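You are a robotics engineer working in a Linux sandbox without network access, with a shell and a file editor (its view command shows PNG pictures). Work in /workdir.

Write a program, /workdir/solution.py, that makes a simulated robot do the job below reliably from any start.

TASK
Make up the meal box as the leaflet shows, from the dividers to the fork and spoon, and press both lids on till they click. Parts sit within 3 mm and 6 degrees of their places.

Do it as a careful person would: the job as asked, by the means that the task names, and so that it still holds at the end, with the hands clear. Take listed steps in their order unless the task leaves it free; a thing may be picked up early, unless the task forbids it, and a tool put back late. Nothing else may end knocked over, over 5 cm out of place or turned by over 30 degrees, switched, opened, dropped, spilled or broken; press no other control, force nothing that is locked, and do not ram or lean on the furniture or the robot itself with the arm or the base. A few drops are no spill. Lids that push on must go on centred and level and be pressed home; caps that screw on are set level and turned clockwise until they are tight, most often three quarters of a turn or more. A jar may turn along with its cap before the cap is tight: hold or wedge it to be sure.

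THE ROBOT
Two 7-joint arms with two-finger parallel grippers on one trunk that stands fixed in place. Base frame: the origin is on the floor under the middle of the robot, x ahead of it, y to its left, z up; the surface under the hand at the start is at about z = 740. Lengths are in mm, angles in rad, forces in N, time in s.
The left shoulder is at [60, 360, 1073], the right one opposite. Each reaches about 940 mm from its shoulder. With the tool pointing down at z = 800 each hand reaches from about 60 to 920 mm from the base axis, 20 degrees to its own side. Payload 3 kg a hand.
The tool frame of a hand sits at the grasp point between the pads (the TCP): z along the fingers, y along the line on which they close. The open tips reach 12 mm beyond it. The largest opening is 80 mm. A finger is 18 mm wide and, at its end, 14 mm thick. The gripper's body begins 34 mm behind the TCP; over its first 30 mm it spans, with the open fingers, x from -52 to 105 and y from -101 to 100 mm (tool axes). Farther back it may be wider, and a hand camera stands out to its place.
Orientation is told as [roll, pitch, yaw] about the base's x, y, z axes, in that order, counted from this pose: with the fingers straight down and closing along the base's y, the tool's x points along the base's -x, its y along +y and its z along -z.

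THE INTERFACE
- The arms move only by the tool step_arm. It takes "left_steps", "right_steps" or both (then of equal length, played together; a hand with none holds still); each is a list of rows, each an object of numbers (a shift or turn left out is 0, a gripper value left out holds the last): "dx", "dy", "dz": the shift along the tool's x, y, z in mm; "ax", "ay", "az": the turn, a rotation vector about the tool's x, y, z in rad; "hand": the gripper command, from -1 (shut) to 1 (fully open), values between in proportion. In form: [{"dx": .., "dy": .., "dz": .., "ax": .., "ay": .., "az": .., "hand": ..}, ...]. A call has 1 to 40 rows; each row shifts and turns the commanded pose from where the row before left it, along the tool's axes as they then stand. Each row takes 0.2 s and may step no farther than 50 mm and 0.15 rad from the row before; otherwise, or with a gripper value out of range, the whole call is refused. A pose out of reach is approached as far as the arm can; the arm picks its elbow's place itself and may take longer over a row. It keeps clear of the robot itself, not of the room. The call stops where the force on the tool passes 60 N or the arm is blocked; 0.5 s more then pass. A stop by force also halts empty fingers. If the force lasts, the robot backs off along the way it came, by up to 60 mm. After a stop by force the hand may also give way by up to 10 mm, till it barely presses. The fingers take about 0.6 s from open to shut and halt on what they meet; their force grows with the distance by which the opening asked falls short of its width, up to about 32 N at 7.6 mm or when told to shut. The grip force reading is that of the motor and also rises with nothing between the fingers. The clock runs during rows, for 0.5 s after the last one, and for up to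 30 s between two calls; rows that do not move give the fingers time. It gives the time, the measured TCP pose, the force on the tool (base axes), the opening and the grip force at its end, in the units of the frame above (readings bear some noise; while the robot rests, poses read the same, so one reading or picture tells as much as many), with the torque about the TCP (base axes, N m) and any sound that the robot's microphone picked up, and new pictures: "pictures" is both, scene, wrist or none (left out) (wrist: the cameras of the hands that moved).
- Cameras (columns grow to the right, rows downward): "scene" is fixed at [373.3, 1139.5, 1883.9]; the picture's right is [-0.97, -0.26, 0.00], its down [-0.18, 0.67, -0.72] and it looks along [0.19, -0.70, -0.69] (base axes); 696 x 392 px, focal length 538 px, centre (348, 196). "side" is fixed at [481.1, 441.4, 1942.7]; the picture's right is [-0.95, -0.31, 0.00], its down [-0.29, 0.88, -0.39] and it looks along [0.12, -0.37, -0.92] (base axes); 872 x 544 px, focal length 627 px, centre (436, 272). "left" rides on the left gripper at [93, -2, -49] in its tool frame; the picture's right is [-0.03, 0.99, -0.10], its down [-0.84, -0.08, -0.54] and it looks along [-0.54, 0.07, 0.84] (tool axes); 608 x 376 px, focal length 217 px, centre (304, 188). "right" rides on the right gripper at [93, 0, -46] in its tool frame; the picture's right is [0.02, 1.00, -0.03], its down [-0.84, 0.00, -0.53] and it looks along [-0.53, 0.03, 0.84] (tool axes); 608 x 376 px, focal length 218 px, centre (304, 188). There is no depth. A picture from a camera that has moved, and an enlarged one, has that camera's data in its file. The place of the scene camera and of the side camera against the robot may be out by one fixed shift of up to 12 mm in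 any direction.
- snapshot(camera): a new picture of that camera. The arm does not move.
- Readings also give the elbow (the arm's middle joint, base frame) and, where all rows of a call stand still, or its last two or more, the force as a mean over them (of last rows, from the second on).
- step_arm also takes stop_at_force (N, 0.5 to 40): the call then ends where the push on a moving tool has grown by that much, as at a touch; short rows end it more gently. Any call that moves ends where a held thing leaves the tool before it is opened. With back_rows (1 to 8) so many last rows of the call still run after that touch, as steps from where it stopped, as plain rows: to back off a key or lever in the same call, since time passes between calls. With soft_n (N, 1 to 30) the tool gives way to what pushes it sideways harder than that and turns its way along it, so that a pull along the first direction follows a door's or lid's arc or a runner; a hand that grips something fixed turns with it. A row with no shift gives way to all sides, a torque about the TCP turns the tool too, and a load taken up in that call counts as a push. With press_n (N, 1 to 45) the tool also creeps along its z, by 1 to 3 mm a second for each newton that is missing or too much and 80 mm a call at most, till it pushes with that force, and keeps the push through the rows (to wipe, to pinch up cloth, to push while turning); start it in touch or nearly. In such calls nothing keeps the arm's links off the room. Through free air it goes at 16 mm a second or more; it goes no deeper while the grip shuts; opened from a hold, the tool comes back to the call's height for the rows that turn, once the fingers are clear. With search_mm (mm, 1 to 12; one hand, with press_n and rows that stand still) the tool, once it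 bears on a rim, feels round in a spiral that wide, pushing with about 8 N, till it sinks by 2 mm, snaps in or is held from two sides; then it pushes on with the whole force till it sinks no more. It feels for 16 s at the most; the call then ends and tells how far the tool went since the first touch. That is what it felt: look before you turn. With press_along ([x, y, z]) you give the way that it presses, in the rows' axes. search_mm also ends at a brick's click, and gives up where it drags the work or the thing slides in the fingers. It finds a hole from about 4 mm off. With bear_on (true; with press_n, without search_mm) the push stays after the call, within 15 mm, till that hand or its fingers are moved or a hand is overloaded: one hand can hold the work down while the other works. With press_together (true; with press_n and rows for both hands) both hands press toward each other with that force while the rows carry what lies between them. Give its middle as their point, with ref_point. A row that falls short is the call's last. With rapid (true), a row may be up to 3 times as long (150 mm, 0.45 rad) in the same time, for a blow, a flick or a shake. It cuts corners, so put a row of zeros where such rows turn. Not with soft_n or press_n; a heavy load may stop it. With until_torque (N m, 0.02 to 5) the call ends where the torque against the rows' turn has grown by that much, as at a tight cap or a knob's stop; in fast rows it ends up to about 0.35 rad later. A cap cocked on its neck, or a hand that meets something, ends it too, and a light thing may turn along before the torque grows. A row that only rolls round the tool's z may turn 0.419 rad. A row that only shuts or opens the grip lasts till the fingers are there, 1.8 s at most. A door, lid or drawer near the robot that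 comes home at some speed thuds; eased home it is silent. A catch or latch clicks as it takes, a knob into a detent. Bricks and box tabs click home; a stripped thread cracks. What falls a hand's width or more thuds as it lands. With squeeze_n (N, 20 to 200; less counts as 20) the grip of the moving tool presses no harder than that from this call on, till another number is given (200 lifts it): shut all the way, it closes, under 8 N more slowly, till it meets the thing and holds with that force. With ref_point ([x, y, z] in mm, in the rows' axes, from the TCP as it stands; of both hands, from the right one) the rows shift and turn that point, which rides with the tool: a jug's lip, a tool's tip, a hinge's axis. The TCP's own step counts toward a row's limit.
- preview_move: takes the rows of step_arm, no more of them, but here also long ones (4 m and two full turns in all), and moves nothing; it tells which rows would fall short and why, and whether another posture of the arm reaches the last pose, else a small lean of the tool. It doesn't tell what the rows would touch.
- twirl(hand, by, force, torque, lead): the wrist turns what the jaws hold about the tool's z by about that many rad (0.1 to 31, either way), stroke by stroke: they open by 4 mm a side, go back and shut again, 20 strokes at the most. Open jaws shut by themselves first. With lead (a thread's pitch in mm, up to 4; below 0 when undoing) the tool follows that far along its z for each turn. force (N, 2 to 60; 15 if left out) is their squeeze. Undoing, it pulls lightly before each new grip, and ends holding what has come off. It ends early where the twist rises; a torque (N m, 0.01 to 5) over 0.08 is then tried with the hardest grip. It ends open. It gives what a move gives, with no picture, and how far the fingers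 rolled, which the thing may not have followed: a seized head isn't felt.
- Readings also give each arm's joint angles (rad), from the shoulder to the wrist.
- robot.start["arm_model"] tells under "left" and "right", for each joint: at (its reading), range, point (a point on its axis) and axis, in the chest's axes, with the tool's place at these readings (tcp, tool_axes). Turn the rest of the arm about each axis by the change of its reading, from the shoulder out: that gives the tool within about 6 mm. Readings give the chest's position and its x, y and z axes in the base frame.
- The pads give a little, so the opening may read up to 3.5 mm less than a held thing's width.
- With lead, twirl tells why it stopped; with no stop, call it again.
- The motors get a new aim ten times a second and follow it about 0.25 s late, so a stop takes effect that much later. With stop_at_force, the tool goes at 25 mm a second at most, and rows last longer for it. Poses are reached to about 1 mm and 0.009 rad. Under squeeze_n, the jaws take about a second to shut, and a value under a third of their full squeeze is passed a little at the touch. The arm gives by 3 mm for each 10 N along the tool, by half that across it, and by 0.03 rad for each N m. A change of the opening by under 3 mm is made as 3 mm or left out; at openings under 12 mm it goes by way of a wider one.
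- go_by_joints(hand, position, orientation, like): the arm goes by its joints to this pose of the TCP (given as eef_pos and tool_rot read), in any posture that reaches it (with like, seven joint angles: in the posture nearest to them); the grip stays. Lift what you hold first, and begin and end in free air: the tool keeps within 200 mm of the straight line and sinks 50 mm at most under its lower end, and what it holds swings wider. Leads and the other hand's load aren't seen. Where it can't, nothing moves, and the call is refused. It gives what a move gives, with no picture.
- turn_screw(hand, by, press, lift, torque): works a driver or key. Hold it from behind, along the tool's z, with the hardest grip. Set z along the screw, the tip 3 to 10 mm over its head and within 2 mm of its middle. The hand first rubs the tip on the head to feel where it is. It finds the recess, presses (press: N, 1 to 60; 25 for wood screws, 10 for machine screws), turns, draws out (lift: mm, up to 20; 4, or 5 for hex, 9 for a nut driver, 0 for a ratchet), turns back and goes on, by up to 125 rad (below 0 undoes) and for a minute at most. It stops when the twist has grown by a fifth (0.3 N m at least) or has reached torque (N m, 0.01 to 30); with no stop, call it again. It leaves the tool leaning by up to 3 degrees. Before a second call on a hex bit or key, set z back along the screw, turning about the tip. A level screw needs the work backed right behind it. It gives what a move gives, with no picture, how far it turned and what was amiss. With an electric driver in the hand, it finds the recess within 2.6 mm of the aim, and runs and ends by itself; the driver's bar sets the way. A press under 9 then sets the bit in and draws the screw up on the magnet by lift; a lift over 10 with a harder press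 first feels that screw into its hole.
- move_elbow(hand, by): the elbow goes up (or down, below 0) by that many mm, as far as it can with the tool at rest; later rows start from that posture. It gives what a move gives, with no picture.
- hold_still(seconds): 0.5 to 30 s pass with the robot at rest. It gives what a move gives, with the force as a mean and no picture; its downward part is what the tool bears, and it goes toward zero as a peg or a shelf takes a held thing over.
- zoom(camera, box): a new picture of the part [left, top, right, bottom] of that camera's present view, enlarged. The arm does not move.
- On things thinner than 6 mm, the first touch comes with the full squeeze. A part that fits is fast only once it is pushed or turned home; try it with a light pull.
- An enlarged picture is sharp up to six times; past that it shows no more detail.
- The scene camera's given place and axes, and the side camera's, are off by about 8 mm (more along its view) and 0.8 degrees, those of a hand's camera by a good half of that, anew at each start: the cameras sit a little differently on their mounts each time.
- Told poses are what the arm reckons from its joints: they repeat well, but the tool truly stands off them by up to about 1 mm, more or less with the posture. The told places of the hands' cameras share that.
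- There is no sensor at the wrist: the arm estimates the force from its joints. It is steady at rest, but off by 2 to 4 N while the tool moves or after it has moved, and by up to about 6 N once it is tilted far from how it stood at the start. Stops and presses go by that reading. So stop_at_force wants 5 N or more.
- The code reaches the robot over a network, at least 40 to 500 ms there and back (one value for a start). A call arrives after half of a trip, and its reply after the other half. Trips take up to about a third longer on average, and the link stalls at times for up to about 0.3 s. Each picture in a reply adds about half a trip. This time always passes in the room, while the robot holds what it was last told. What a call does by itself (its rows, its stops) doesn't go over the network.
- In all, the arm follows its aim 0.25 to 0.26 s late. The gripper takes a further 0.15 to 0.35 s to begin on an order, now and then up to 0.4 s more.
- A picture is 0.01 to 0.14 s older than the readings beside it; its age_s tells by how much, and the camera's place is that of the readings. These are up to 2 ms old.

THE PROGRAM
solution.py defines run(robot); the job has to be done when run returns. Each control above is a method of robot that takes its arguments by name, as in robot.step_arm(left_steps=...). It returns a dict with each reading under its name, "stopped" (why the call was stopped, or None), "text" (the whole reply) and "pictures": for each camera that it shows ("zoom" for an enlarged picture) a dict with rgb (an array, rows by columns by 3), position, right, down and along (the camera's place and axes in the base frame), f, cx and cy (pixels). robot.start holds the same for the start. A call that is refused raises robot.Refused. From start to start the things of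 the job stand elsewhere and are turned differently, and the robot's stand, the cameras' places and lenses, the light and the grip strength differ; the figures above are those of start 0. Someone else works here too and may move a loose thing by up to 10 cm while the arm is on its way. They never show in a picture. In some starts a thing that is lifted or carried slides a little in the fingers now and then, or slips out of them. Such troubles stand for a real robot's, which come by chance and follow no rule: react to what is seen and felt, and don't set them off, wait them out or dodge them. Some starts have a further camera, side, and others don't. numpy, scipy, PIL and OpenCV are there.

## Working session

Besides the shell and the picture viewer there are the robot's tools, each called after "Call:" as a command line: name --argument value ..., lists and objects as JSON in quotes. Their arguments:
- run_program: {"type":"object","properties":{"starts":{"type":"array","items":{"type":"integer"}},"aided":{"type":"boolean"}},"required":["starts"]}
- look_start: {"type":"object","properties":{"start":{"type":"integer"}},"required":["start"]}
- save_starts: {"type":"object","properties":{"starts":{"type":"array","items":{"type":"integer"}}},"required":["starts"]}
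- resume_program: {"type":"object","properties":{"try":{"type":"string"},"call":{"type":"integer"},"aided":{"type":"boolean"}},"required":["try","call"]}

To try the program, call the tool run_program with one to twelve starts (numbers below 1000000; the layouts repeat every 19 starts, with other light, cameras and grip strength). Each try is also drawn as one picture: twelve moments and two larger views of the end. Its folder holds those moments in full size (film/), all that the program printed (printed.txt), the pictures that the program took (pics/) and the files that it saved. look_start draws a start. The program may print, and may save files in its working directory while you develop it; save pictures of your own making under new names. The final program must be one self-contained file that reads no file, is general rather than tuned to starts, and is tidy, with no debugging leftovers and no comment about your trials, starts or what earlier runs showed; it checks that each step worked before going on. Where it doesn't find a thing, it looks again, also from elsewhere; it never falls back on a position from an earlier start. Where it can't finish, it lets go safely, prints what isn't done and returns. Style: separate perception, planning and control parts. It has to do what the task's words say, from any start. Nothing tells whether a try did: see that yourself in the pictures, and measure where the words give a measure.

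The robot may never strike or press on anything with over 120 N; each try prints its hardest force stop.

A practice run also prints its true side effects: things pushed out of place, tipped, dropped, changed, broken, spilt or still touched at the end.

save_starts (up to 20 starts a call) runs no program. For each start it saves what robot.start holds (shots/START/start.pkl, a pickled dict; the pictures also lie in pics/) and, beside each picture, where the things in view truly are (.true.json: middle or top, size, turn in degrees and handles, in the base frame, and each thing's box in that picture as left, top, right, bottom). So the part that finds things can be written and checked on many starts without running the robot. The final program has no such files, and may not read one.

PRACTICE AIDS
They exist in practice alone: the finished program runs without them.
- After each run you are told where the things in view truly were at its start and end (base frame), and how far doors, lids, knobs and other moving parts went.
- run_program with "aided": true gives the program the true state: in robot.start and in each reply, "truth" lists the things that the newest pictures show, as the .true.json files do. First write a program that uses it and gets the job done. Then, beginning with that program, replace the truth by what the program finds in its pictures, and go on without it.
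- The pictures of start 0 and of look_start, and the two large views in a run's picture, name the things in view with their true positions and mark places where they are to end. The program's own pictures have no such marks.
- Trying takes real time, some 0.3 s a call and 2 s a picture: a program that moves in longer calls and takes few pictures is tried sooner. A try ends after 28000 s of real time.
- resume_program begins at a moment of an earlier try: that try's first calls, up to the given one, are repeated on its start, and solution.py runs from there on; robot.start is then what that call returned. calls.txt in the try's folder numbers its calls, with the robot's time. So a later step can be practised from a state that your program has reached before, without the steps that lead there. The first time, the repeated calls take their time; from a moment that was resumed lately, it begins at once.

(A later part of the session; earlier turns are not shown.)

```bash
cd /workdir && cat src/30_planning.py
```

```text
# ======================================================================================
# Planning: reach, clearance, grips, routes and viewpoints
# ======================================================================================

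@dataclass(eq=False)
class Reach:
    """What an arm can reach, from where its shoulder is; side is 1 for the left arm and -1 for the right."""
    shoulder: np.ndarray
    side: int

    def slack(self, poses):
        """The reserve of stretch (mm) or of wrist roll (a like measure) at these tool poses; below 0: none."""
        local = np.einsum("...ji,...j->...i", poses[..., :3, :3], self.shoulder - poses[..., :3, 3]) + (0, 0, 207)
        x, y, z = np.moveaxis(local, -1, 0)
        stretch = 714 - np.hypot(np.hypot(x, y) - 88, z)
        return np.minimum(stretch, 100 * (2.7 - np.abs(wrap(np.arctan2(y, x) + self.side * np.pi / 4))))

    def split(self, pose):
        """A tool pose as place, yaw (unwrapped within the wrist's range) and lean in the yawed frame."""
        lean = swing(-Z, pose[:3, 2])
        middle = bearing(pose[:3, 3] - self.shoulder) - self.side * np.pi / 4
        yaw = middle + wrap(bearing((turn(-lean) @ pose @ TOOL_DOWN)[:3, 0]) - middle)
        return np.r_[pose[:3, 3], yaw, apply(turn(-Z * yaw), lean)]

    def line(self, start, goal, stride=45.0):
        """Tool poses in even steps from start (left out) to goal."""
        a, b = self.split(start), self.split(goal)
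        count = int(np.ceil(max(norm((b - a)[:3]) / stride, norm((b - a)[3:]) / 0.13, 1)))
        return [tool_pose(*(a + (b - a) * t)[:6]) for t in np.arange(1, count + 1) / count]


def tool_pose(x, y, z, yaw=0.0, roll=0.0, pitch=0.0):
    return shift(x, y, z) @ turn(Z * yaw) @ turn((roll, pitch, 0)) @ TOOL_DOWN


@functools.lru_cache(maxsize=64)
def hand_skin(gap):
    return np.vstack([thing.skin for thing in hand_things(None, gap)])


def fingertips(tool, gap):
    return apply(tool, grid([0], (-(gap + FINGER_Y) / 2, (gap + FINGER_Y) / 2), [TIP]))


def clearance(world, points, apart_from=(), limit=10.0):
    """How near the points (base frame) come to the table and to the things on it, up to a limit."""
    least = min(limit, (points[:, 2] - world.ground(points)).min())
    low = points[points[:, 2] < world.table + 95 + limit]
    for thing in world.things:
        if not thing.holder and thing not in apart_from:
            local = apply(inv(thing.frame()), points if thing.kind is LEAFLET else low)
            least = min(least, thing.scale * thing.kind.body.distance(local, limit))
    return least


# ---- Grips ---------------------------------------------------------------------------

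@dataclass(eq=False)
class Grip:
    tool: np.ndarray            # the tool's pose in the thing's frame as the fingers close
    settled: np.ndarray         # the same once the thing has come to lie flat against the pads
    width: float
    cost: float

    @property
    def roll(self):
        return tilt(inv(self.tool) @ self.settled)


def pinches(scale, spots, yaws, pitches, rolls=(0.0,)):
    """Grips from above at spots (x, y, height of the fingertips, width, cost), for all these turns of the tool.

    A tool that leans along its closing line tips the thing as it shuts, so it is set to tip it about its foot.
    """
    found = []
    for (x, y, tips, width, cost), yaw, pitch, roll in itertools.product(spots, yaws, pitches, rolls):
        height = scale * tips + TIP * np.cos(pitch) + 7 * abs(np.sin(pitch)) + 14 * abs(np.sin(roll))
        foot, tool = shift(scale * x, scale * y, 4.5) @ turn(Z * yaw), tool_pose(0, 0, height - 4.5, pitch=pitch)
        found.append(Grip(foot @ turn(X * roll) @ tool, foot @ tool, scale * width,
                          cost + 8 * abs(pitch) + 20 * abs(roll) + 100 * roll ** 2))
    return found


def rib_grips(scale):
    """Grips on a pair of the long divider's ribs: these let the tool lean across it without tipping it."""
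    found = []
    for x, side, way, lean in itertools.product((RIB_X, -RIB_X), (1, -1), (1, -1), np.arange(2, 8) / 10):
        y = side * (1.4 + (4.3 + 4.5 * np.cos(lean) + 8.2 * np.sin(lean)) / scale)
        found += pinches(scale, [(x, y, 10, 10, 4)], [way * np.pi / 2], [side * way * lean])
    return found


def both_ways(*values):
    return [0.0] + [sign * value for value in values for sign in (1, -1)]


@functools.lru_cache(maxsize=None)
def grips(kind, scale):
    """All the ways to hold a kind, cheapest first."""
    along, across, round_about = (0, np.pi), (np.pi / 2, -np.pi / 2), np.arange(24) * np.pi / 12
    if kind in (LONG, SHORT):
        spots = [(x, 0, tips, 2.8, abs(x) / 20 + extra) for tips, extra in ((12, 0), (15.5, 3))
                 for x in (both_ways(10, 50, 68) if kind is LONG else both_ways(14, 28))]
        found = pinches(scale, spots, along, both_ways(0.15, 0.3, 0.45, 0.6), both_ways(0.07, 0.14, 0.22, 0.3, 0.4))
        found += rib_grips(scale) if kind is LONG else []
    elif kind in (RICE, STEW):
        spots = [(0, y, 30.5, 2 * TUB_X, abs(y) / 3) for y in both_ways(10, 20)]
        found = pinches(scale, spots, across, both_ways(0.12, 0.25))
    elif kind is POT:
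        found = pinches(scale, [(0, 0, 16, 2 * POT_R, 0), (0, 0, 22, 2 * POT_R, 2)], round_about, both_ways(0.12, 0.25))
    elif kind is CAP:
        found = pinches(scale, [(0, 0, 3, 2 * CAP_R, 0), (0, 0, 5.5, 2 * CAP_R, 3)], round_about, both_ways(0.12, 0.25))
    elif kind in (FORK, SPOON):
        spots = [(x, 0, middle - 5.5 + less, width, cost + 1.5 * less) for less in (0, 2)
                 for x, middle, width, cost in ((6, 9.8, 7.5, 0), (-4, 9.7, 8.4, 1), (-14, 8.7, 9.4, 2),
                                                (-30, 6.7, 11.3, 6), (-46, 5.5, 12.6, 8))]
        found = pinches(scale, spots, along, both_ways(0.15, 0.3, 0.45), both_ways(0.15))
    elif kind is LID:
        spots = [(x, 0, 39, 2 * HANDLE_Y, abs(x) / 2.5) for x in both_ways(8, 16)]
        found = pinches(scale, spots, along, both_ways(*np.arange(1, 9) / 10), both_ways(0.08, 0.16))
    else:
        sides = [(x, side * (BOX_Y - WALL / 2), 8, WALL, abs(x) / 20) for side in (1, -1) for x in both_ways(55)]
        ends = [(side * (BOX_X - WALL / 2), y, 8, WALL, abs(y) / 20) for side in (1, -1) for y in (8, 45, -45)]
        found = pinches(scale, sides, along, both_ways(0.2, 0.4)) + pinches(scale, ends, across, both_ways(0.2, 0.4))
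    return sorted(found, key=lambda grip: grip.cost)


def release_gap(width):
    return max(12.0, width + 4.5)


def backed_off(pose, distance):
    return pose @ shift(z=-distance)


def likenesses(kind):
    """The turns after which a kind looks the same."""
    count = kind.folds or 24
    return [turn(Z * 2 * np.pi * k / count) for k in range(count)]


def strain(slack):
    """A cost that grows as an arm's reserve runs out."""
    return np.where(slack < 0, np.inf, 0.15 * np.maximum(20 - slack, 0))


def crowding(room):
    return 0.7 * max(6 - room, 0) + 3 * max(1.5 - room, 0)


def work_slack(reach, poses):
    """The arm's least reserve at work poses and on the way up from them."""
    return np.minimum.reduce([reach.slack(p) for p in (poses, raised(poses, 50), backed_off(poses, 35))])


@dataclass(eq=False)
class Pick:
    hand: str
    grip: Grip
    pose: np.ndarray
    opening: float
    cost: float


def picks(world, reaches, thing, spread=8.0):
    """The best ways to take hold of a thing where it lies, for each hand."""
    found = []
    choice = grips(thing.kind, thing.scale)
    poses = thing.pose @ np.array([grip.tool for grip in choice])
    for hand, reach in reaches.items():
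        costs = np.array([grip.cost for grip in choice]) + strain(work_slack(reach, poses))
        best = 60.0
        for index in np.argsort(costs, kind="stable")[:600]:
            if costs[index] > best + spread:
                break
            grip, pose = choice[index], poses[index]
            options = []
            for play, extra in ((12, 0), (6, 2)):
                opening = round(min(80, grip.width + play + 40 * grip.roll))
                room = min(clearance(world, apply(backed_off(pose, back), hand_skin(opening)), [thing]) for back in (0, 15))
                options.append((costs[index] + extra + crowding(room), room, opening))
                if room > 2:
                    break
            cost, room, opening = min(options)
            cost += sum(12 for tip in fingertips(pose, opening) for snag in world.snags
                        if norm((tip - snag)[:2]) < 20 and tip[2] < snag[2])
            if room > -1.5:
                found.append(Pick(hand, grip, pose, opening, cost))
                best = min(best, cost)
    return found


def placing(world, reach, thing, hold, width, goal, likes=None):
    """The cheapest way to set a thing, with the tool at hold in its frame, down at goal: cost and the thing's pose."""
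    options = [(np.inf, goal)]
    for like in likes or likenesses(thing.kind):
        pose = goal @ like @ hold
        cost = float(strain(work_slack(reach, pose)))
        if cost < min(cost for cost, _ in options) + 1:
            cost += crowding(clearance(world, apply(pose, hand_skin(round(width))), [thing]))
            options.append((cost + 0.2 * abs(reach.split(pose)[3]), goal @ like))
    return min(options, key=lambda option: option[0])


def plan_transfer(world, reaches, thing, goal):
    """The best pick from which the same hand can set the thing down at goal, or None."""
    best, best_cost, known = None, 80.0, {}
    for pick in sorted(picks(world, reaches, thing), key=lambda pick: pick.cost):
        if pick.cost > best_cost:
            break
        hold = pick.grip.settled
        key = pick.hand, tuple(hold[2].round(2) if not thing.kind.folds else hold.round(2).ravel())
        if key not in known:
            known[key] = placing(world, reaches[pick.hand], thing, hold, pick.grip.width, goal)[0]
        cost = pick.cost + known[key] + 0.2 * abs(reaches[pick.hand].split(pick.pose)[3])
        if cost < best_cost:
            best, best_cost = pick, cost
    return best


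def plan_station(world, reaches, seats, turning=True):
    """Where the box should stand so that each part (a key of seats) can be brought to its seat in it."""
    box = world.box
    free = world.top & (1 - world.boards)
    for thing in world.things:
        if thing is not box and not world.in_box(thing):
            corners = np.c_[world.cells(apply(thing.frame(), thing.kind.body.corners))[::-1]]
            cv2.fillConvexPoly(free, cv2.convexHull(corners.astype(np.int32)), 0)
    space = world.GRAIN * cv2.distanceTransform(free, cv2.DIST_L2, 5)
    rim = world.scale * np.vstack([border(BOX_X, BOX_Y, 0, 9), oblong(BOX_X, BOX_Y, 6, 0)])
    moves = grid(np.arange(-260, 61, 10), np.arange(-160, 161, 10), [0])
    stations, costs = [box.pose[None]], [[0.0]]
    for angle in np.arange(-18, 18) * np.pi / 18 if turning else [0.0]:
        pose = box.pose @ turn(Z * angle)
        room = space[world.cells(apply(pose, rim) + moves[:, None])].min(1)
        fits = room > 8
        stations.append(np.array([shift(*move) @ pose for move in moves[fits]]).reshape(-1, 4, 4))
        costs.append(2 + 0.3 * abs(angle) + 0.004 * norm(moves[fits], axis=1) + 0.25 * np.maximum(30 - room[fits], 0))
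    stations, costs = np.concatenate(stations), np.concatenate(costs)

    def effort(thing, seat):
        least = np.full(len(stations), 100.0)
        options = sorted(picks(world, reaches, thing), key=lambda pick: pick.cost)
        likes = likenesses(thing.kind)
        if not thing.kind.folds:
            upright = [grip for grip in grips(thing.kind, thing.scale)[:24] if abs(grip.tool[0, 0]) > 0.99]
            firsts = {pick.hand: pick for pick in reversed(options)}
            options, likes = [replace(pick, grip=grip) for pick in firsts.values() for grip in upright], [np.eye(4)]
        for pick, like in itertools.product(options[:40], likes):
            slack = work_slack(reaches[pick.hand], stations @ (seat @ like @ pick.grip.settled))
            least = np.minimum(least, pick.cost + strain(slack - 4))
        return least

    costs[1:] += effort(box, np.eye(4))[1:]
    for thing, seat in seats.items():
        costs += effort(thing, seat)
    return stations[costs.argmin()]


# ---- Routes and viewpoints -----------------------------------------------------------

SAG = 16.0      # how far a load may slide down in the fingers unnoticed


def plan_route(world, reach, start, goal, gap, load=None):
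    """Tool poses from start to goal that keep hand and load clear of the things, as low and direct as may be."""
    skin = hand_skin(round(gap))[::3]
    if load:
        skin = np.vstack([skin, load.skin, load.skin - SAG * start[2, :3]])
    wanted = min([10.0] + [clearance(world, apply(pose, skin)) - 0.5 for pose in (start, goal)])
    reserve = min(0.0, reach.slack(start), reach.slack(goal)) - 1
    a, b = reach.split(start), reach.split(goal)
    inward = (a + b) / 2
    inward[:2] += 0.2 * (reach.shoulder - inward[:3])[:2]
    best, best_room = None, -np.inf
    for rise in (0, 20, 50, 100):
        for vias in ([], [np.r_[a[:3], b[3:]]], [np.r_[b[:3], a[3:]]], [np.r_[inward[:3], a[3:]], np.r_[inward[:3], b[3:]]]):
            stops = [start] + [at_height(tool_pose(*v[:6]), max(a[2], b[2]) + rise) for v in [a] + vias + [b]] + [goal]
            for legs in ([start, goal], stops) if not rise and not vias else [stops]:
                poses = [p for here, there in zip(legs, legs[1:]) for p in reach.line(here, there, 15)]
                room = min(0.0, reach.slack(np.array(poses)).min() - reserve) * 10
                room += min(clearance(world, apply(pose, skin)) for pose in poses)
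                if room >= wanted:
                    return legs[1:]
                if room > best_room:
                    best, best_room = legs[1:], room
    return best


def sight_share(world, eye, thing):
    """The share of a lying thing's upper half that nothing hides from the eye."""
    points = thing.skin[thing.skin[:, 2] >= thing.middle[2]][::7]
    hidden = np.zeros(len(points), bool)
    for other in world.things:
        if other is not thing and not other.holder and norm(other.middle - thing.middle) < other.radius + thing.radius + 50:
            to_other = inv(other.frame())
            hidden |= (other.kind.opaque or other.kind.body).hides(apply(to_other, eye), apply(to_other, points), -1.0)
    return 1 - hidden.mean()


def plan_viewpoints(world, reach, mount, thing, yaw):
    """Two tool poses, near this yaw, from which the hand's camera sees a thing (and the box it is in) from two sides."""
    subject = world.box if world.in_box(thing) else thing
    height = max(165.0, 1.7 * subject.radius)
    options = []
    for change, ahead, aside, lean in itertools.product(both_ways(0.7, 1.4, 2.1, 2.8), (0.4, 0.7),
                                                        both_ways(0.3, 0.6, 0.9), (0, 0.3)):
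        heading = turn(Z * (yaw + change))
        eye = subject.middle + height * apply(heading, (-ahead, aside, 1))
        outward = (eye - reach.shoulder) * (1, 1, 0)
        pose = turn(lean * np.cross(outward, Z) / norm(outward)) @ heading @ TOOL_DOWN
        pose = shift(*(eye - (pose @ mount.pose)[:3, 3])) @ pose
        x, y, z = apply(inv(pose @ mount.pose), subject.middle)
        if reach.slack(pose) > 0 and abs(x) < 0.8 * z and -0.5 * z < y < 0.15 * z:
            if clearance(world, apply(pose, hand_skin(80)[::9]), limit=25) > 20:
                cost = 0.5 * abs(reach.split(pose)[3] - yaw) + ahead + 0.3 * abs(aside) + 2 * lean
                sight = apply(inv(thing.pose), eye)
                options.append((cost + 5 * (1 - sight_share(world, eye, thing)), pose, np.arctan2(sight[1], sight[2]), eye))

    def merit(pair):
        (cost_a, _, side_a, eye_a), (cost_b, _, side_b, eye_b) = pair
        spread = norm(eye_a - eye_b) / height
        if thing.kind in (LONG, SHORT, FORK, SPOON, LID):
            spread = abs(wrap(side_a - side_b))
        return 6 * min(spread, 1.0) - cost_a - cost_b

    options = sorted(options, key=lambda option: option[0])[:70]
    return [option[1] for option in max(itertools.combinations(options, 2), key=merit, default=())]


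def plan_watch(world, reach, mount, worker, tool, target):
    """A pose from which the idle hand's camera sees, from the side, what the working hand holds; or None."""
    arm_line = np.linspace(tool[:3, 3] - 207 * tool[:3, 2], worker.shoulder, 12)[:, :2]
    busy = apply(tool, hand_skin(80)[::25])
    best, best_cost = None, np.inf
    for heading, distance in itertools.product(np.arange(24) * np.pi / 12, (340, 400)):
        sight = apply(turn(Z * heading), X)
        pose = aimed_pose(mount, target, distance, heading, 0.6)
        own = apply(pose, hand_skin(80)[::25])
        own_line = np.linspace(pose[:3, 3] - 207 * pose[:3, 2], reach.shoulder, 12)[:, :2]
        apart = min(cdist(own[:, :2], busy[:, :2]).min() - 60, cdist(np.vstack([own[:, :2], own_line]), arm_line).min() - 190)
        cost = distance / 300 + 3 * abs(abs(sight @ tool[:3, 0]) - 0.65)
        if cost < best_cost and apart > 0 and reach.slack(pose) > 5 and norm(own_line[0] - own_line[-1]) > 280:
            if clearance(world, own, limit=30) > 25:
                best, best_cost = pose, cost
    return best


def aimed_pose(mount, target, distance, heading, steepness):
    """The tool pose that has the camera look at a target from this distance and direction."""
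    sight = apply(turn(Z * heading) @ turn(Y * steepness), X)
    pose = tool_pose(0, 0, 0, heading, pitch=steepness - 1.1)
    return shift(*(target - distance * sight - (pose @ mount.pose)[:3, 3])) @ pose


def plan_round(world, reach, mount, target, sights, lowest):
    """Tool poses that look at a target from several distances and headings, each as steeply as the arm can."""
    poses = []
    for distance, heading in sights:
        for share, steepness in itertools.product((1, 0.7, 0.4, 0.1), (1.25, 1.1, 0.95, 0.8)):
            pose = aimed_pose(mount, target, distance, bearing(target - reach.shoulder) + share * heading, steepness)
            if (reach.slack(pose) > 0 and pose[2, 3] > world.table + lowest
                    and clearance(world, apply(pose, hand_skin(80)), limit=30) > 25):
                poses.append(pose)
                break
    return poses


def plan_calibration(world, reach, mount):
    return plan_round(world, reach, mount, world.box.middle, ((250, -reach.side), (320, 0), (250, reach.side)), 120)


def plan_overlook(world, reach, mount, point):
    target = np.r_[point[:2], world.table + 20]
    return plan_round(world, reach, mount, target, ((260, -1.8 * reach.side), (260, 0), (260, 1.4 * reach.side)), 120)


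def with_finger_room(world, thing, width, goal):
    """The goal of a held thing, shifted sideways just enough for the fingers to fit in beside it."""
    skin = apply(inv(thing.pose), hand_skin(round(release_gap(width))))
    walls = [other for other in world.things if other.kind in (BOX, LONG)]
    others = [other for other in world.things if other not in walls]
    options = [goal @ shift(y=y) for y in both_ways(*np.arange(0.25, 12, 0.25))]
    return max(options, key=lambda pose: min(-0.5, clearance(world, apply(pose, skin), others)))


def plan_poke(world, reach, thing, point, now):
    """Cost and tool pose, turned as little as may be from now, for setting the shut fingertips on a point."""
    best_cost, best = np.inf, None
    for change, pitch in itertools.product(np.arange(-12, 12) * np.pi / 12, both_ways(0.15, 0.3, 0.45)):
        pose = backed_off(tool_pose(*point, reach.split(now)[3] + change, pitch=pitch), TIP)
        cost = strain(work_slack(reach, pose)) + 10 * abs(pitch) + 0.3 * abs(change)
        if cost < best_cost:
            cost += crowding(clearance(world, apply(raised(pose, -3), hand_skin(0)), [thing]))
            if cost < best_cost:
                best_cost, best = cost, pose
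    return best_cost, best


RUN_UP = 2.3    # how far from a thing a push on it begins


def plan_push(world, reach, thing, way):
    """Cost, and tool pose with finger gap, for having a fingertip touch the neck of a fork or spoon, to push it along way."""
    best_cost, best = np.inf, None
    side = -np.sign(way @ thing.pose[:3, 1])
    faces = [(0, 1, FINGER_X), (0, 0, FINGER_Y)] + [(gap, 0, offset) for gap in (42, 56)
                                                    for offset in (-gap / 2, gap / 2 + FINGER_Y)]
    for (gap, quarter, offset), half, pitch in itertools.product(faces, (0, np.pi), both_ways(0.15, 0.3)):
        if quarter and pitch:
            continue
        tips = tool_pose(4 * thing.scale, side * (NECK_Y * thing.scale + offset), 3 + 7 * abs(pitch),
                         half + quarter * np.pi / 2, pitch=pitch)
        pose = levelled(thing.pose) @ backed_off(tips, TIP)
        skin = apply(pose, hand_skin(gap))
        room = min(clearance(world, skin + move, [thing]) for move in (way, -RUN_UP * way / norm(way)))
        cost = strain(work_slack(reach, pose)) + crowding(room) + 10 * abs(pitch) + 0.2 * abs(reach.split(pose)[3])
        if room > 0.3 and cost + gap / 100 < best_cost:
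            best_cost, best = cost + gap / 100, (pose, gap)
    return best_cost, best
```

```bash
cd /workdir && cat src/20_perception.py
```

```text
# ======================================================================================
# Perception: things, pictures, and fitting the one to the other
# ======================================================================================

@dataclass(eq=False)
class Thing:
    kind: Kind
    pose: np.ndarray                    # in the base frame, or in the tool frame of its holder
    scale: float = 1.0
    holder: str = None
    lost: bool = False                  # whether it has left this pose and has to be searched for

    def frame(self, tools=None):
        """Takes nominal shape points to the base frame."""
        parent = tools[self.holder] if self.holder else np.eye(4)
        return parent @ self.pose @ np.diag([self.scale] * 3 + [1.0])

    @property
    def middle(self):
        return apply(self.pose, self.scale * (self.kind.body.low + self.kind.body.high) / 2)

    @property
    def radius(self):
        return self.scale * norm(self.kind.body.high - self.kind.body.low) / 2

    @property
    def skin(self):
        return apply(self.pose, self.scale * self.kind.body.skin)


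def hand_things(hand, gap):
    fingers = [Thing(FINGER, turn(Z * angle) @ shift(y=gap / 2), holder=hand) for angle in (0, np.pi)]
    return fingers + [Thing(PALM, np.eye(4), holder=hand)]


@dataclass(eq=False)
class Mount:
    """Where a hand's camera sits in its tool frame: as told, and the error found by calibration."""
    told: np.ndarray
    error: np.ndarray = field(default_factory=lambda: np.zeros(6))

    @property
    def pose(self):
        return self.told @ nudge(self.error)


@dataclass(eq=False)
class View:
    """A picture from a hand's camera, with the state of both hands when it was taken."""
    rgb: np.ndarray
    focal: float
    centre: np.ndarray
    hand: str
    mount: Mount
    tools: dict
    gaps: dict

    @property
    def camera(self):
        return self.tools[self.hand] @ self.mount.pose

    @property
    def hands(self):
        return [thing for hand, gap in self.gaps.items() for thing in hand_things(hand, gap)]

    def pixels(self, points):
        """Where points given in the camera's frame fall in the picture."""
        return self.centre + self.focal * points[:, :2] / points[:, 2:]

    def shows(self, pixels, margin=5):
        return ((pixels > margin) & (pixels < np.array(self.rgb.shape[1::-1]) - 1 - margin)).all(1)

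    def uncovered(self, things):
        """A mask of the pixels that neither the hands nor these things cover."""
        mask = np.ones(self.rgb.shape[:2], np.uint8)
        for thing in self.hands + list(things):
            to_camera = inv(self.camera) @ thing.frame(self.tools)
            for piece in (thing.kind.opaque or thing.kind.body).pieces:
                corners = in_front(apply(to_camera, piece))
                if len(corners) and not (thing.kind is PALM and thing.holder == self.hand and piece[:, 0].min() > 0):
                    cv2.fillConvexPoly(mask, cv2.convexHull(self.pixels(corners).astype(np.int32)), 0)
        return cv2.erode(mask, np.ones((5, 5), np.uint8))


def in_front(corners, depth=8.0):
    """The part of a convex piece that lies before the camera."""
    front, back = corners[corners[:, 2] >= depth], corners[corners[:, 2] < depth]
    if not len(front) or not len(back):
        return front
    t = (front[:, None, 2:] - depth) / (front[:, None, 2:] - back[None, :, 2:])
    return np.vstack([front, (front[:, None] * (1 - t) + back[None] * t).reshape(-1, 3)])


# ---- Colours and the first search ----------------------------------------------------

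def colour_maps(view):
    """How much each pixel has each colour, judged against the table as the picture shows it."""
    logs = np.log(cv2.GaussianBlur(view.rgb.astype(np.float32), (0, 0), 0.6) + 8)
    sample = logs[::4, ::4].reshape(-1, 3)
    sample = sample[sample[:, 2] >= np.percentile(sample[:, 2], 60)]
    logs -= np.median(sample, axis=0)
    light, u, v = logs.mean(2), logs[..., 0] - logs[..., 1], logs[..., 1] - logs[..., 2]
    grey = ramp(np.abs(u + v), 0.32, 0.16)
    detail = np.abs(light - cv2.GaussianBlur(light, (0, 0), 2))
    rough = cv2.medianBlur(cv2.blur(detail, (3, 3)), 5)
    return {
        "red": ramp(u - v, 0.25, 0.5) * ramp(u, 0.35, 0.55) * ramp(logs[..., 0], -1.5, -1.1),
        "orange": ramp(u + v, 0.55, 0.8) * ramp(v, 0.15, 0.3) * ramp(u, 0.25, 0.38),
        "green": ramp(v - u, 0.35, 0.65) * ramp(-u, 0.05, 0.2),
        "dark": ramp(-light, 0.4, 0.8) * ramp(u + v, 0.35, 0.2) * ramp(-u, 0.3, 0.15),
        "sauce": ramp(-light, 0.8, 1.4) * ramp(-logs[..., 0], 0.7, 1.1),
        "rice": grey * ramp(light, -0.6, -0.3) * (ramp(light, -0.1, 0.3) + ramp(rough, 0.012, 0.035)) / 2,
        "stew": ramp(u + v, 0.2, 0.4) * ramp(u, -0.1, 0.05) * ramp(rough, 0.025, 0.06),
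        "print": ramp(-light, -0.1, 0.8),
        "light": np.clip(light, -1.5, 0.3),
        "board": ramp(u + v, 0.12, 0.25),
    }


def level_map(views, images, masks, corner, shape, grain):
    """The mean of the views' images on a level grid, and how well each cell is seen."""
    total, seen = np.zeros((2, *shape), np.float32)
    for view, image, mask in zip(views, images, masks):
        lens = np.array([[view.focal, 0, view.centre[0]], [0, view.focal, view.centre[1]], [0, 0, 1]])
        mapping = lens @ inv(view.camera)[:3] @ np.c_[np.r_[Y * grain, 0], np.r_[X * grain, 0], np.r_[corner, 1]]
        depth = np.add.outer(mapping[2, 1] * np.arange(shape[0], dtype=np.float32),
                             mapping[2, 0] * np.arange(shape[1], dtype=np.float32) + mapping[2, 2])
        value, weight = (cv2.warpPerspective(layer, mapping, shape[::-1], flags=cv2.WARP_INVERSE_MAP | cv2.INTER_LINEAR)
                         for layer in (image, mask))
        weight = weight * (depth > 30) / (1 + (depth / 400) ** 2)
        total += weight * value
        seen += weight
    return total / np.maximum(seen, 1e-6), seen


def spot(kind, scale, views, window, feet, known=(), count=3):
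    """Likely places of a kind, best first. Window: x and y ranges; feet: the range of its foot's height."""
    pattern, grain = kind.pattern, kind.pattern.grain
    probes = np.vstack([pattern.on, pattern.off]) * scale
    weights = np.r_[np.full(len(pattern.on), 1 / len(pattern.on)), np.full(len(pattern.off), -1 / len(pattern.off))]
    span = norm(probes[:, :2], axis=1).max()
    yaws = np.arange(0, 2 * np.pi / kind.folds, 1.5 * grain / span) if kind.folds else [0.0]
    heights = np.concatenate([apply(face, probes)[:, 2] for face in kind.faces])
    pad = 2 * span + 20
    corner = np.array([window[0][0] - pad, window[1][0] - pad, feet[0] + heights.min() - grain])
    size = (np.array([window[0][1] + pad, window[1][1] + pad, feet[1] + heights.max() + 3 * grain]) - corner) / grain
    size = tuple(int(n) for n in size)
    images, masks = [colour_maps(view)[pattern.colour] for view in views], [view.uncovered(known) for view in views]
    levels = [level_map(views, images, masks, corner + Z * grain * k, size[:2], grain) for k in range(size[2])]
    volume = np.stack([(mean * seen + 0.05) / (seen + 0.15) for mean, seen in levels], -1)
    strides = np.array([size[1] * size[2], size[2], 1])
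    edge = int(pad / grain)
    found = []
    for face in kind.faces:
        anchor = apply(face, probes[0])
        low, high = ((np.array(feet) + anchor[2] - corner[2]) / grain).round().astype(int)
        cells = np.argwhere(volume[edge:-edge, edge:-edge, low:high + 1] > 0.35) + (edge, edge, low)
        if not len(cells):
            continue
        turns = [turn(Z * yaw) @ shift(*-anchor) @ face for yaw in yaws]
        offsets = [(apply(pose, probes) / grain).round().astype(int) @ strides for pose in turns]
        scores = np.array([volume.ravel()[(cells @ strides)[:, None] + offset] @ weights for offset in offsets])
        for cell in np.argsort(-scores.max(0))[:400]:
            best = scores[:, cell].argmax()
            found.append((scores[best, cell], Thing(kind, shift(*(corner + grain * cells[cell])) @ turns[best], scale)))
    places = []
    for score, thing in sorted(found, key=lambda entry: -entry[0]):
        if len(places) < count and all(norm(thing.middle - other.middle) > 25 for _, other in places):
            places.append((score, thing))
    return places


# ---- Outlines and their fit ----------------------------------------------------------

# For each tone: what is added to red, green and blue before taking their logarithms, and its measure from these.
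TONES = {"dark": (100, lambda r, g, b: -0.67 * (r + g + b)),
         "light": (10, lambda r, g, b: 0.33 * (r + g + b)),
         "shade": (10, lambda r, g, b: -0.5 * (r + g)),
         "red": (10, lambda r, g, b: np.maximum(r - g, 0)),
         "orange": (10, lambda r, g, b: np.maximum(np.minimum(1.5 * (r - g), g - b), 0.2)),
         "green": (10, lambda r, g, b: np.maximum(g - np.maximum(r, b), -0.03)),
         "white": (10, lambda r, g, b: 0.5 * g + 0.8 * b),
         "yellow": (10, lambda r, g, b: 0.2 * r + 1.1 * g - 0.8 * b),
         "any": (10, lambda r, g, b: 0.3 * g + b - 0.4 * r)}
# The things before which an outline of a tone does not stand out.
CAMOUFLAGE = {"dark": (POT, LID, FINGER), "red": (LONG, SHORT), "orange": (STEW,), "green": (FORK, SPOON)}


def silhouette(view, pieces, overlap, spacing=5.0):
    """Points along the outline of convex pieces (camera frame), and its outward normals in the picture."""
    starts, ends, first = [], [], [0]
    for corners in filter(len, map(in_front, pieces)):
        ring = corners[cv2.convexHull(view.pixels(corners).astype(np.float32), returnPoints=False)[:, 0]]
        starts.append(ring)
        ends.append(np.roll(ring, -1, axis=0))
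        first.append(first[-1] + len(ring))
    if not starts:
        return np.zeros((0, 3)), np.zeros((0, 2))
    a, b = np.vstack(starts), np.vstack(ends)
    sides = view.pixels(b) - view.pixels(a)
    lengths = norm(sides, axis=1) + 1e-9
    normals = sides[:, ::-1] * (1, -1) / lengths[:, None]
    run = np.r_[0, np.cumsum(lengths)]
    stations = np.arange(spacing / 2, run[-1], spacing)
    side = np.searchsorted(run, stations) - 1
    t = (stations - run[side]) / lengths[side]
    t = (t * a[side, 2] / (t * a[side, 2] + (1 - t) * b[side, 2]))[:, None]
    points = a[side] * (1 - t) + b[side] * t
    keep = view.shows(view.pixels(points))
    points, side = points[keep], side[keep]
    beside = view.pixels(points) + normals[side] * (-0.01 if overlap else 1.5)
    outside = np.maximum.reduceat(beside @ normals.T - (view.pixels(a) * normals).sum(1), first[:-1], axis=1) > 0
    keep = ~outside.any(1) if overlap else outside.all(1)
    return points[keep], normals[side[keep]]


def unhidden(view, points, tone, others):
    """Which outline points (camera frame) are neither hidden by another thing nor camouflaged."""
    clear = np.ones(len(points), bool)
    rays = points / norm(points, axis=1, keepdims=True)
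    camera = view.camera
    for other in others:
        to_other = inv(other.frame(view.tools)) @ camera
        body = other.kind.opaque or other.kind.body
        middle = apply(inv(to_other), (body.low + body.high) / 2)
        near = clear & (middle @ middle - (rays @ middle) ** 2 < (other.radius + 2) ** 2)
        if near.any():
            ends = points[near] + rays[near] * (300 if other.kind in CAMOUFLAGE.get(tone, ()) else -3)
            clear[near] = ~body.hides(to_other[:3, 3], apply(to_other, ends), 0.8)
    return clear


def find_edges(view, pixels, normals, tone, reach):
    """How far along each normal the tone falls off, and by how much."""
    steps = np.arange(-reach - 3, reach + 4.0)
    profile = 0.0
    for aside in (-1.5, 0, 1.5):
        at = pixels[:, None] + steps[:, None] * normals[:, None] + aside * (normals[:, ::-1] * (-1, 1))[:, None]
        profile = profile + cv2.remap(view.rgb, at.astype(np.float32), None, cv2.INTER_LINEAR,
                                      borderMode=cv2.BORDER_REPLICATE) / 3
    offset, measure = TONES[tone]
    level = measure(*np.moveaxis(np.log(profile + offset), -1, 0))
    drop = (level[:, 1:-5] + level[:, 2:-4] - level[:, 4:-2] - level[:, 5:-1]) / 2
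    if tone == "any":
        drop = np.minimum(np.abs(drop), 0.2 + 0.1 * np.abs(drop))
    rows = np.arange(len(pixels))
    best = np.argmax(drop * np.exp(-0.5 * (steps[3:-3] / reach) ** 2), axis=1)
    window = profile[rows[:, None], best[:, None] + np.arange(7)]
    slope = np.maximum((np.diff(window, axis=1) * (window[:, 5] - window[:, 1])[:, None]).sum(2), 0) ** 2 + 1e-9
    return steps[3:-3][best] + slope @ (np.arange(6) - 2.5) / slope.sum(1), drop[rows, best]


@dataclass
class Match:
    """A thing's visible outline in one view, against the edges found near it."""
    points: np.ndarray
    normals: np.ndarray
    offsets: np.ndarray
    weights: np.ndarray
    hits: np.ndarray


def match(view, thing, others, reach, drift=np.zeros(3)):
    """Looks for the thing's edges up to reach mm from where they should be."""
    to_camera = shift(*drift) @ inv(view.camera) @ thing.frame(view.tools)
    hands = [h for h in view.hands if h.holder != view.hand or FINGER is h.kind is not thing.kind]
    others = [other for other in others if other is not thing] + hands
    found = [(np.zeros((0, 3)), np.zeros((0, 2)), np.zeros(0), np.zeros(0), np.zeros(0, bool))]
    for outline in thing.kind.outlines:
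        points, normals = silhouette(view, [apply(to_camera, piece) for piece in outline.pieces], outline.overlap)
        clear = unhidden(view, points, outline.tone, others)
        if clear.sum() < 3:
            continue
        points, normals = points[clear], normals[clear]
        per_mm = view.focal / np.median(points[:, 2])
        span = int(np.clip(reach * per_mm, 2, 90))
        offsets, drop = find_edges(view, view.pixels(points), normals, outline.tone, span)
        weights = ramp(drop, 0.06, 0.26) / (1 + (offsets / (0.25 * span + 0.2)) ** 2) ** 2 / (1 + 0.4 * span) ** 2
        found.append((points, normals, offsets, weights, (drop > 0.07) & (np.abs(offsets) < max(1.0, 0.6 * per_mm))))
    return Match(*map(np.concatenate, zip(*found)))


def fit(leeways, views, others, reaches, mounts=(), sizing=False):
    """Moves things until their outlines lie on the edges in the views.

    leeways gives each thing's expected error: shifts and turns along its axes, or its holder's. The errors of
    the given camera mounts (for which the fingers serve as well) and the things' size can be fitted along with them.
    Returns, for each thing, a row (outline points on an edge, outline points in sight) for each view.
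    """
    spreads = {**leeways, **{view: [0.25] * 3 for view in views}, **{m: [3, 3, 8, 0.006, 0.006, 0.006] for m in mounts},
               "size": [0.05 if sizing else 1e-6]}
    limits = np.cumsum([0] + [len(spread) for spread in spreads.values()])
    slots = {key: np.arange(a, b) for key, a, b in zip(spreads, limits, limits[1:])}
    stiffness = 1 / np.concatenate(list(spreads.values())) ** 2
    state = np.zeros(limits[-1])
    for mount in mounts:
        state[slots[mount]] = mount.error
    begun = {thing: (thing.pose, thing.scale) for thing in leeways}
    pivots = {t: np.eye(4) if t.holder else shift(*(t.middle - t.pose[:3, 3])) @ t.pose for t in leeways}
    tally = {thing: np.zeros((len(views), 2)) for thing in leeways}
    for reach in reaches:
        normal, pull = np.diag(stiffness), -stiffness * state
        for index, view in enumerate(views):
            fingers = hand_things(view.hand, view.gaps[view.hand])[:2] if view.mount in mounts else []
            for thing in list(leeways) + fingers:
                found = match(view, thing, others, reach, state[slots[view]] * (thing.holder != view.hand))
                points, depth = found.points, found.points[:, 2:]
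                slope = view.focal / depth * np.c_[found.normals, -(found.normals * points[:, :2] / depth).sum(1)]
                columns = {view: slope} if thing.holder != view.hand else {}
                if view.mount in mounts:
                    columns[view.mount] = -np.c_[slope, np.cross(points, slope)]
                if thing in leeways:
                    tally[thing][index] = found.hits.sum(), len(points)
                    origin = (inv(view.camera) @ thing.frame(view.tools))[:3, 3]
                    columns["size"] = ((points - origin) * slope).sum(1, keepdims=True)
                    to_pivot = inv(view.tools.get(thing.holder, np.eye(4)) @ pivots[thing]) @ view.camera
                    levers, slope = apply(to_pivot, points) - state[slots[thing][:3]], slope @ to_pivot[:3, :3].T
                    columns[thing] = np.c_[slope, np.cross(levers, slope)]
                used, rows = np.concatenate([slots[key] for key in columns]), np.hstack(list(columns.values()))
                normal[np.ix_(used, used)] += rows.T @ (found.weights[:, None] * rows)
                pull[used] += rows.T @ (found.weights * found.offsets)
        state += np.linalg.solve(normal, pull)
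        for thing, (pose, scale) in begun.items():
            thing.pose = pivots[thing] @ nudge(state[slots[thing]]) @ inv(pivots[thing]) @ pose
            thing.scale = scale * (1 + state[-1])
        for mount in mounts:
            mount.error = state[slots[mount]]
    return tally


def quality(tally):
    """The share of an outline that lies on edges; low where little of it is in sight."""
    hits, seen = np.reshape(tally, (-1, 2)).sum(0)
    return hits / (seen + 5)


# ---- What is known of the table ------------------------------------------------------

COARSE = (7, 5, 4, 3, 2, 1.5, 1, 0.7)           # how far from an outline its edges are sought, round by round
FINE = (3, 2, 1.5, 1, 0.7, 0.7)


def leeway(thing):
    """How far the thing's pose may be off: shifts and turns."""
    if thing.holder:
        return 5, 0.1, 5, 0.02, 0.15, 0.02
    if thing.kind is BOX:
        return 10, 10, 1e-3, 1e-6, 1e-6, 0.2
    return 10, 10, 10, 0.015 if thing.kind in (LONG, SHORT, LID) else 0.2, 0.2, 0.2


def refine(thing, views, others, reaches=COARSE):
    return fit({thing: leeway(thing)}, views, others, reaches)[thing]


def refine_from(thing, poses, views, others, enough=0.75):
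    """Fits the thing from several first guesses, keeps the best fit and returns its quality."""
    best, best_pose = -1.0, None
    for pose in poses:
        thing.pose = pose
        merit = quality(refine(thing, views, others))
        if merit > best + 0.02:
            best, best_pose = merit, thing.pose
        if best > enough:
            break
    thing.pose = best_pose
    return best


def tilted_guesses(thing):
    """The thing's pose, and the same as if it lay on a board's edge."""
    angle = min(0.25, 12 / thing.radius)
    axes = [sign * thing.pose[:3, k] for k in (1, 0) if leeway(thing)[3 + k] > 0.1 for sign in (1, -1)]
    return [thing.pose] + [about(thing.middle, turn(axis * angle)) @ thing.pose for axis in axes]


def beyond_edge(brightness):
    """The cells of a map that lie beyond the table's near edge: the straight line where it gets bright."""
    rows, columns = np.indices(brightness.shape)
    rise = np.clip(np.roll(brightness, -2, axis=0) - np.roll(brightness, 2, axis=0), -0.15, 0.15)
    rise[:2] = rise[-2:] = 0
    best, top = -np.inf, None
    for slope in np.arange(-0.6, 0.6, 0.005):
        line = np.round(rows + slope * columns).astype(int) + columns.max()
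        votes = np.bincount(line.ravel(), rise.ravel())
        if votes.max() > best:
            best, top = votes.max(), np.uint8(line > votes.argmax())
    return top


class World:
    """The things on the table, the table's height, and maps of the table top and of the boards on it."""
    WINDOW = ((420, 1060), (-720, 760))
    GRAIN = 2.5

    def __init__(self):
        self.things = []
        self.snags = []                 # where fingertips met something that was not seen
        self.box = self.table = self.scale = self.top = self.boards = None

    def find_box(self, views, feet):
        """Finds the box, and with it the table's height and the set's size; the ring tells its way round."""
        best = 0.4
        guesses = [spot(BOX, scale, views, self.WINDOW, feet, count=1) for scale in (0.94, 1.0, 1.06)]
        for (_, guess), quarter in itertools.product(sum(guesses, []), range(4)):
            box = replace(guess, pose=guess.pose @ turn(Z * quarter * np.pi / 2))
            tally = fit({box: (20, 20, 20, 1e-6, 1e-6, 0.3)}, views, [], (20, 16, 12, 9) + COARSE, sizing=True)
            if quality(tally[box]) > best:
                best, self.box, self.things = quality(tally[box]), box, [box]
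                self.table, self.scale = box.pose[2, 3], box.scale
        return self.box

    def calibrate(self, views, mounts):
        """Finds the cameras' true places on the hands, from views of the box and of the fingers."""
        fit({self.box: (20, 20, 20, 1e-6, 1e-6, 0.3)}, views, self.things, (5, 4) + FINE, mounts, sizing=True)
        self.table, self.scale = self.box.pose[2, 3], self.box.scale

    def find_leaflet(self, views):
        places = spot(LEAFLET, 1.0, views, ((950, 1350), (-600, 600)), (self.table, self.table), self.things, count=1)
        self.things += [leaflet for score, leaflet in places if score > 0.35]

    def identify(self, kind, views, window=WINDOW, apart_from=(), highest=20):
        """The thing of this kind that fits the views best, not counting those known; None if none fits."""
        known = [thing for thing in self.things if thing not in apart_from]
        best, best_merit = None, 0.85
        for score, thing in spot(kind, self.scale, views, window, (self.table - 1, self.table + highest), known):
            if score + 1 > best_merit + 0.1:
                merit = score + refine_from(thing, tilted_guesses(thing), views, known)
                if merit > best_merit:
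                    best, best_merit = thing, merit
        return best

    def map_ground(self, views):
        (x0, x1), (y0, y1) = self.WINDOW
        shape = int((x1 - x0) / self.GRAIN), int((y1 - y0) / self.GRAIN)
        masks = [view.uncovered(self.things) for view in views]

        def from_above(colour, height):
            images = [colour_maps(view)[colour] for view in views]
            mean, seen = level_map(views, images, masks, (x0, y0, self.table + height), shape, self.GRAIN)
            total, weight = (cv2.GaussianBlur(layer, (0, 0), 0.8) + 0.01 * cv2.GaussianBlur(layer, (0, 0), 5)
                             for layer in (mean * seen, seen))
            return total / (weight + 1e-7)

        self.top = beyond_edge(from_above("light", 0))
        self.boards = np.zeros(shape, np.uint8)
        wood = cv2.morphologyEx(np.uint8(from_above("board", BOARD_Z) > 0.5) & self.top, cv2.MORPH_OPEN, np.ones((3, 3)))
        for patch in cv2.findContours(wood, cv2.RETR_EXTERNAL, cv2.CHAIN_APPROX_SIMPLE)[0]:
            if cv2.contourArea(patch) * self.GRAIN ** 2 > 10000:
                cv2.fillConvexPoly(self.boards, cv2.convexHull(patch), 1)

    def cells(self, points):
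        """Indices into the maps for points of the base frame."""
        return tuple(np.clip(np.round((points[..., k] - low) / self.GRAIN), 0, (high - low) // self.GRAIN - 1).astype(int)
                     for k, (low, high) in enumerate(self.WINDOW))

    def ground(self, points):
        return self.table + BOARD_Z * self.boards[self.cells(points)]

    def in_box(self, thing):
        x, y, _ = apply(inv(self.box.frame()), thing.middle)
        return thing is not self.box and not thing.holder and abs(x) < BOX_X and abs(y) < BOX_Y

    def move_box(self, pose, contents=None):
        """Gives the box a new pose; what is in it goes along."""
        change = pose @ inv(self.box.pose)
        for thing in [*(filter(self.in_box, self.things) if contents is None else contents), self.box]:
            thing.pose = change @ thing.pose

    def track_box(self, views):
        """Fits the box, which slides easily, to views of it; returns whether they bear it out."""
        trial, others = replace(self.box), [thing for thing in self.things if thing is not self.box]
        guesses = [trial.pose @ shift(x, y) for x, y in itertools.product((0, 8, -8), repeat=2)]
        found = refine_from(trial, guesses, views, others) > 0.45
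        if found:
            self.move_box(trial.pose)
        return found

    def refind(self, thing, views, window):
        """Looks for a thing anew in a window; returns whether it was found."""
        if thing is self.box:
            return self.refind_box(views, window)
        found = self.identify(thing.kind, views, window, [other for other in self.things if other.lost], highest=50)
        if found:
            thing.pose = found.pose
        return bool(found)

    def refind_box(self, views, window):
        """Looks for the box anew, by its own look or by that of a part in it."""
        before, contents = self.box.pose, list(filter(self.in_box, self.things))
        guesses = [[guess.pose @ turn(Z * quarter * np.pi / 2) for quarter in range(4)]
                   for _, guess in spot(BOX, self.scale, views, window, (self.table, self.table), count=1)]
        for part in (part for part in contents if part.kind in (LONG, RICE, STEW)):
            found = self.identify(part.kind, views, window, contents + [self.box])
            if found:
                guesses.append([found.pose @ turn(Z * angle) @ inv(part.pose) @ before for angle in (0, np.pi)])
        for turns in guesses:
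            self.move_box(at_height(levelled(max(turns, key=lambda pose: pose[:3, 0] @ before[:3, 0])), self.table), contents)
            if self.track_box(views):
                return True
        self.move_box(before, contents)
        return False

    def measure(self, thing, views):
        """Fits a lying thing to close views; returns whether each of them bears it out."""
        if thing is self.box:
            return self.track_box(views)
        before = thing.pose
        aside = [before @ shift(y=y) for y in (5, -5)]
        merit = refine_from(thing, tilted_guesses(thing) + aside, views, self.things)
        if thing.kind in (FORK, SPOON):
            over = about(thing.middle, turn(thing.pose[:3, 0] * np.pi)) @ thing.pose
            merit = refine_from(thing, [thing.pose, over], views, self.things, enough=1)
        tally = refine(thing, views, self.things, FINE[-2:])
        if not views or merit < 0.4 or min(map(quality, tally)) < 0.25:
            thing.pose = before
            return False
        return True

    def measure_load(self, thing, views):
        """Fits a held thing, which may have slid in the fingers; returns whether the views bear it out."""
        before = thing.pose
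        slides = [shift(x, 0, z) @ turn(Y * pitch) @ before for x, z, pitch in
                  sorted(itertools.product((0, 8, -8), (0, 6), (0, 0.15, -0.15, 0.35, -0.35)), key=np.count_nonzero)]
        if refine_from(thing, slides, views, self.things, enough=0.6) < 0.3:
            thing.pose = before
            return False
        return True

    def match_up(self, thing, base, views):
        """Fits a held thing together with the box and with what it is to go on, so that their errors cancel."""
        before = self.box.pose
        leeways = {thing: leeway(thing), base: (2, 2, 0.3, 0.005, 0.005, 0.02), self.box: leeway(self.box)}
        fit(leeways, views, self.things, (5, 4) + FINE)
        found, self.box.pose = {key: key.pose for key in (base, self.box)}, before
        self.move_box(found[self.box])
        base.pose = found[base]

    def missing(self, view, target):
        """The loose things round a target, itself included, that the view should show and does not."""
        gone = []
        for thing in self.things:
            loose = thing.kind.outlines and not thing.holder and not self.in_box(thing)
            if loose and norm(thing.middle - target.middle) < 130 + thing.radius:
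                trial, others = replace(thing), [other for other in self.things if other is not thing]
                tally = refine(trial, [view], others, FINE[1:] if thing is target else COARSE)
                if tally[0, 1] > 20 and quality(tally) < (0.3 if thing is target else 0.2):
                    gone.append(thing)
        return gone
```

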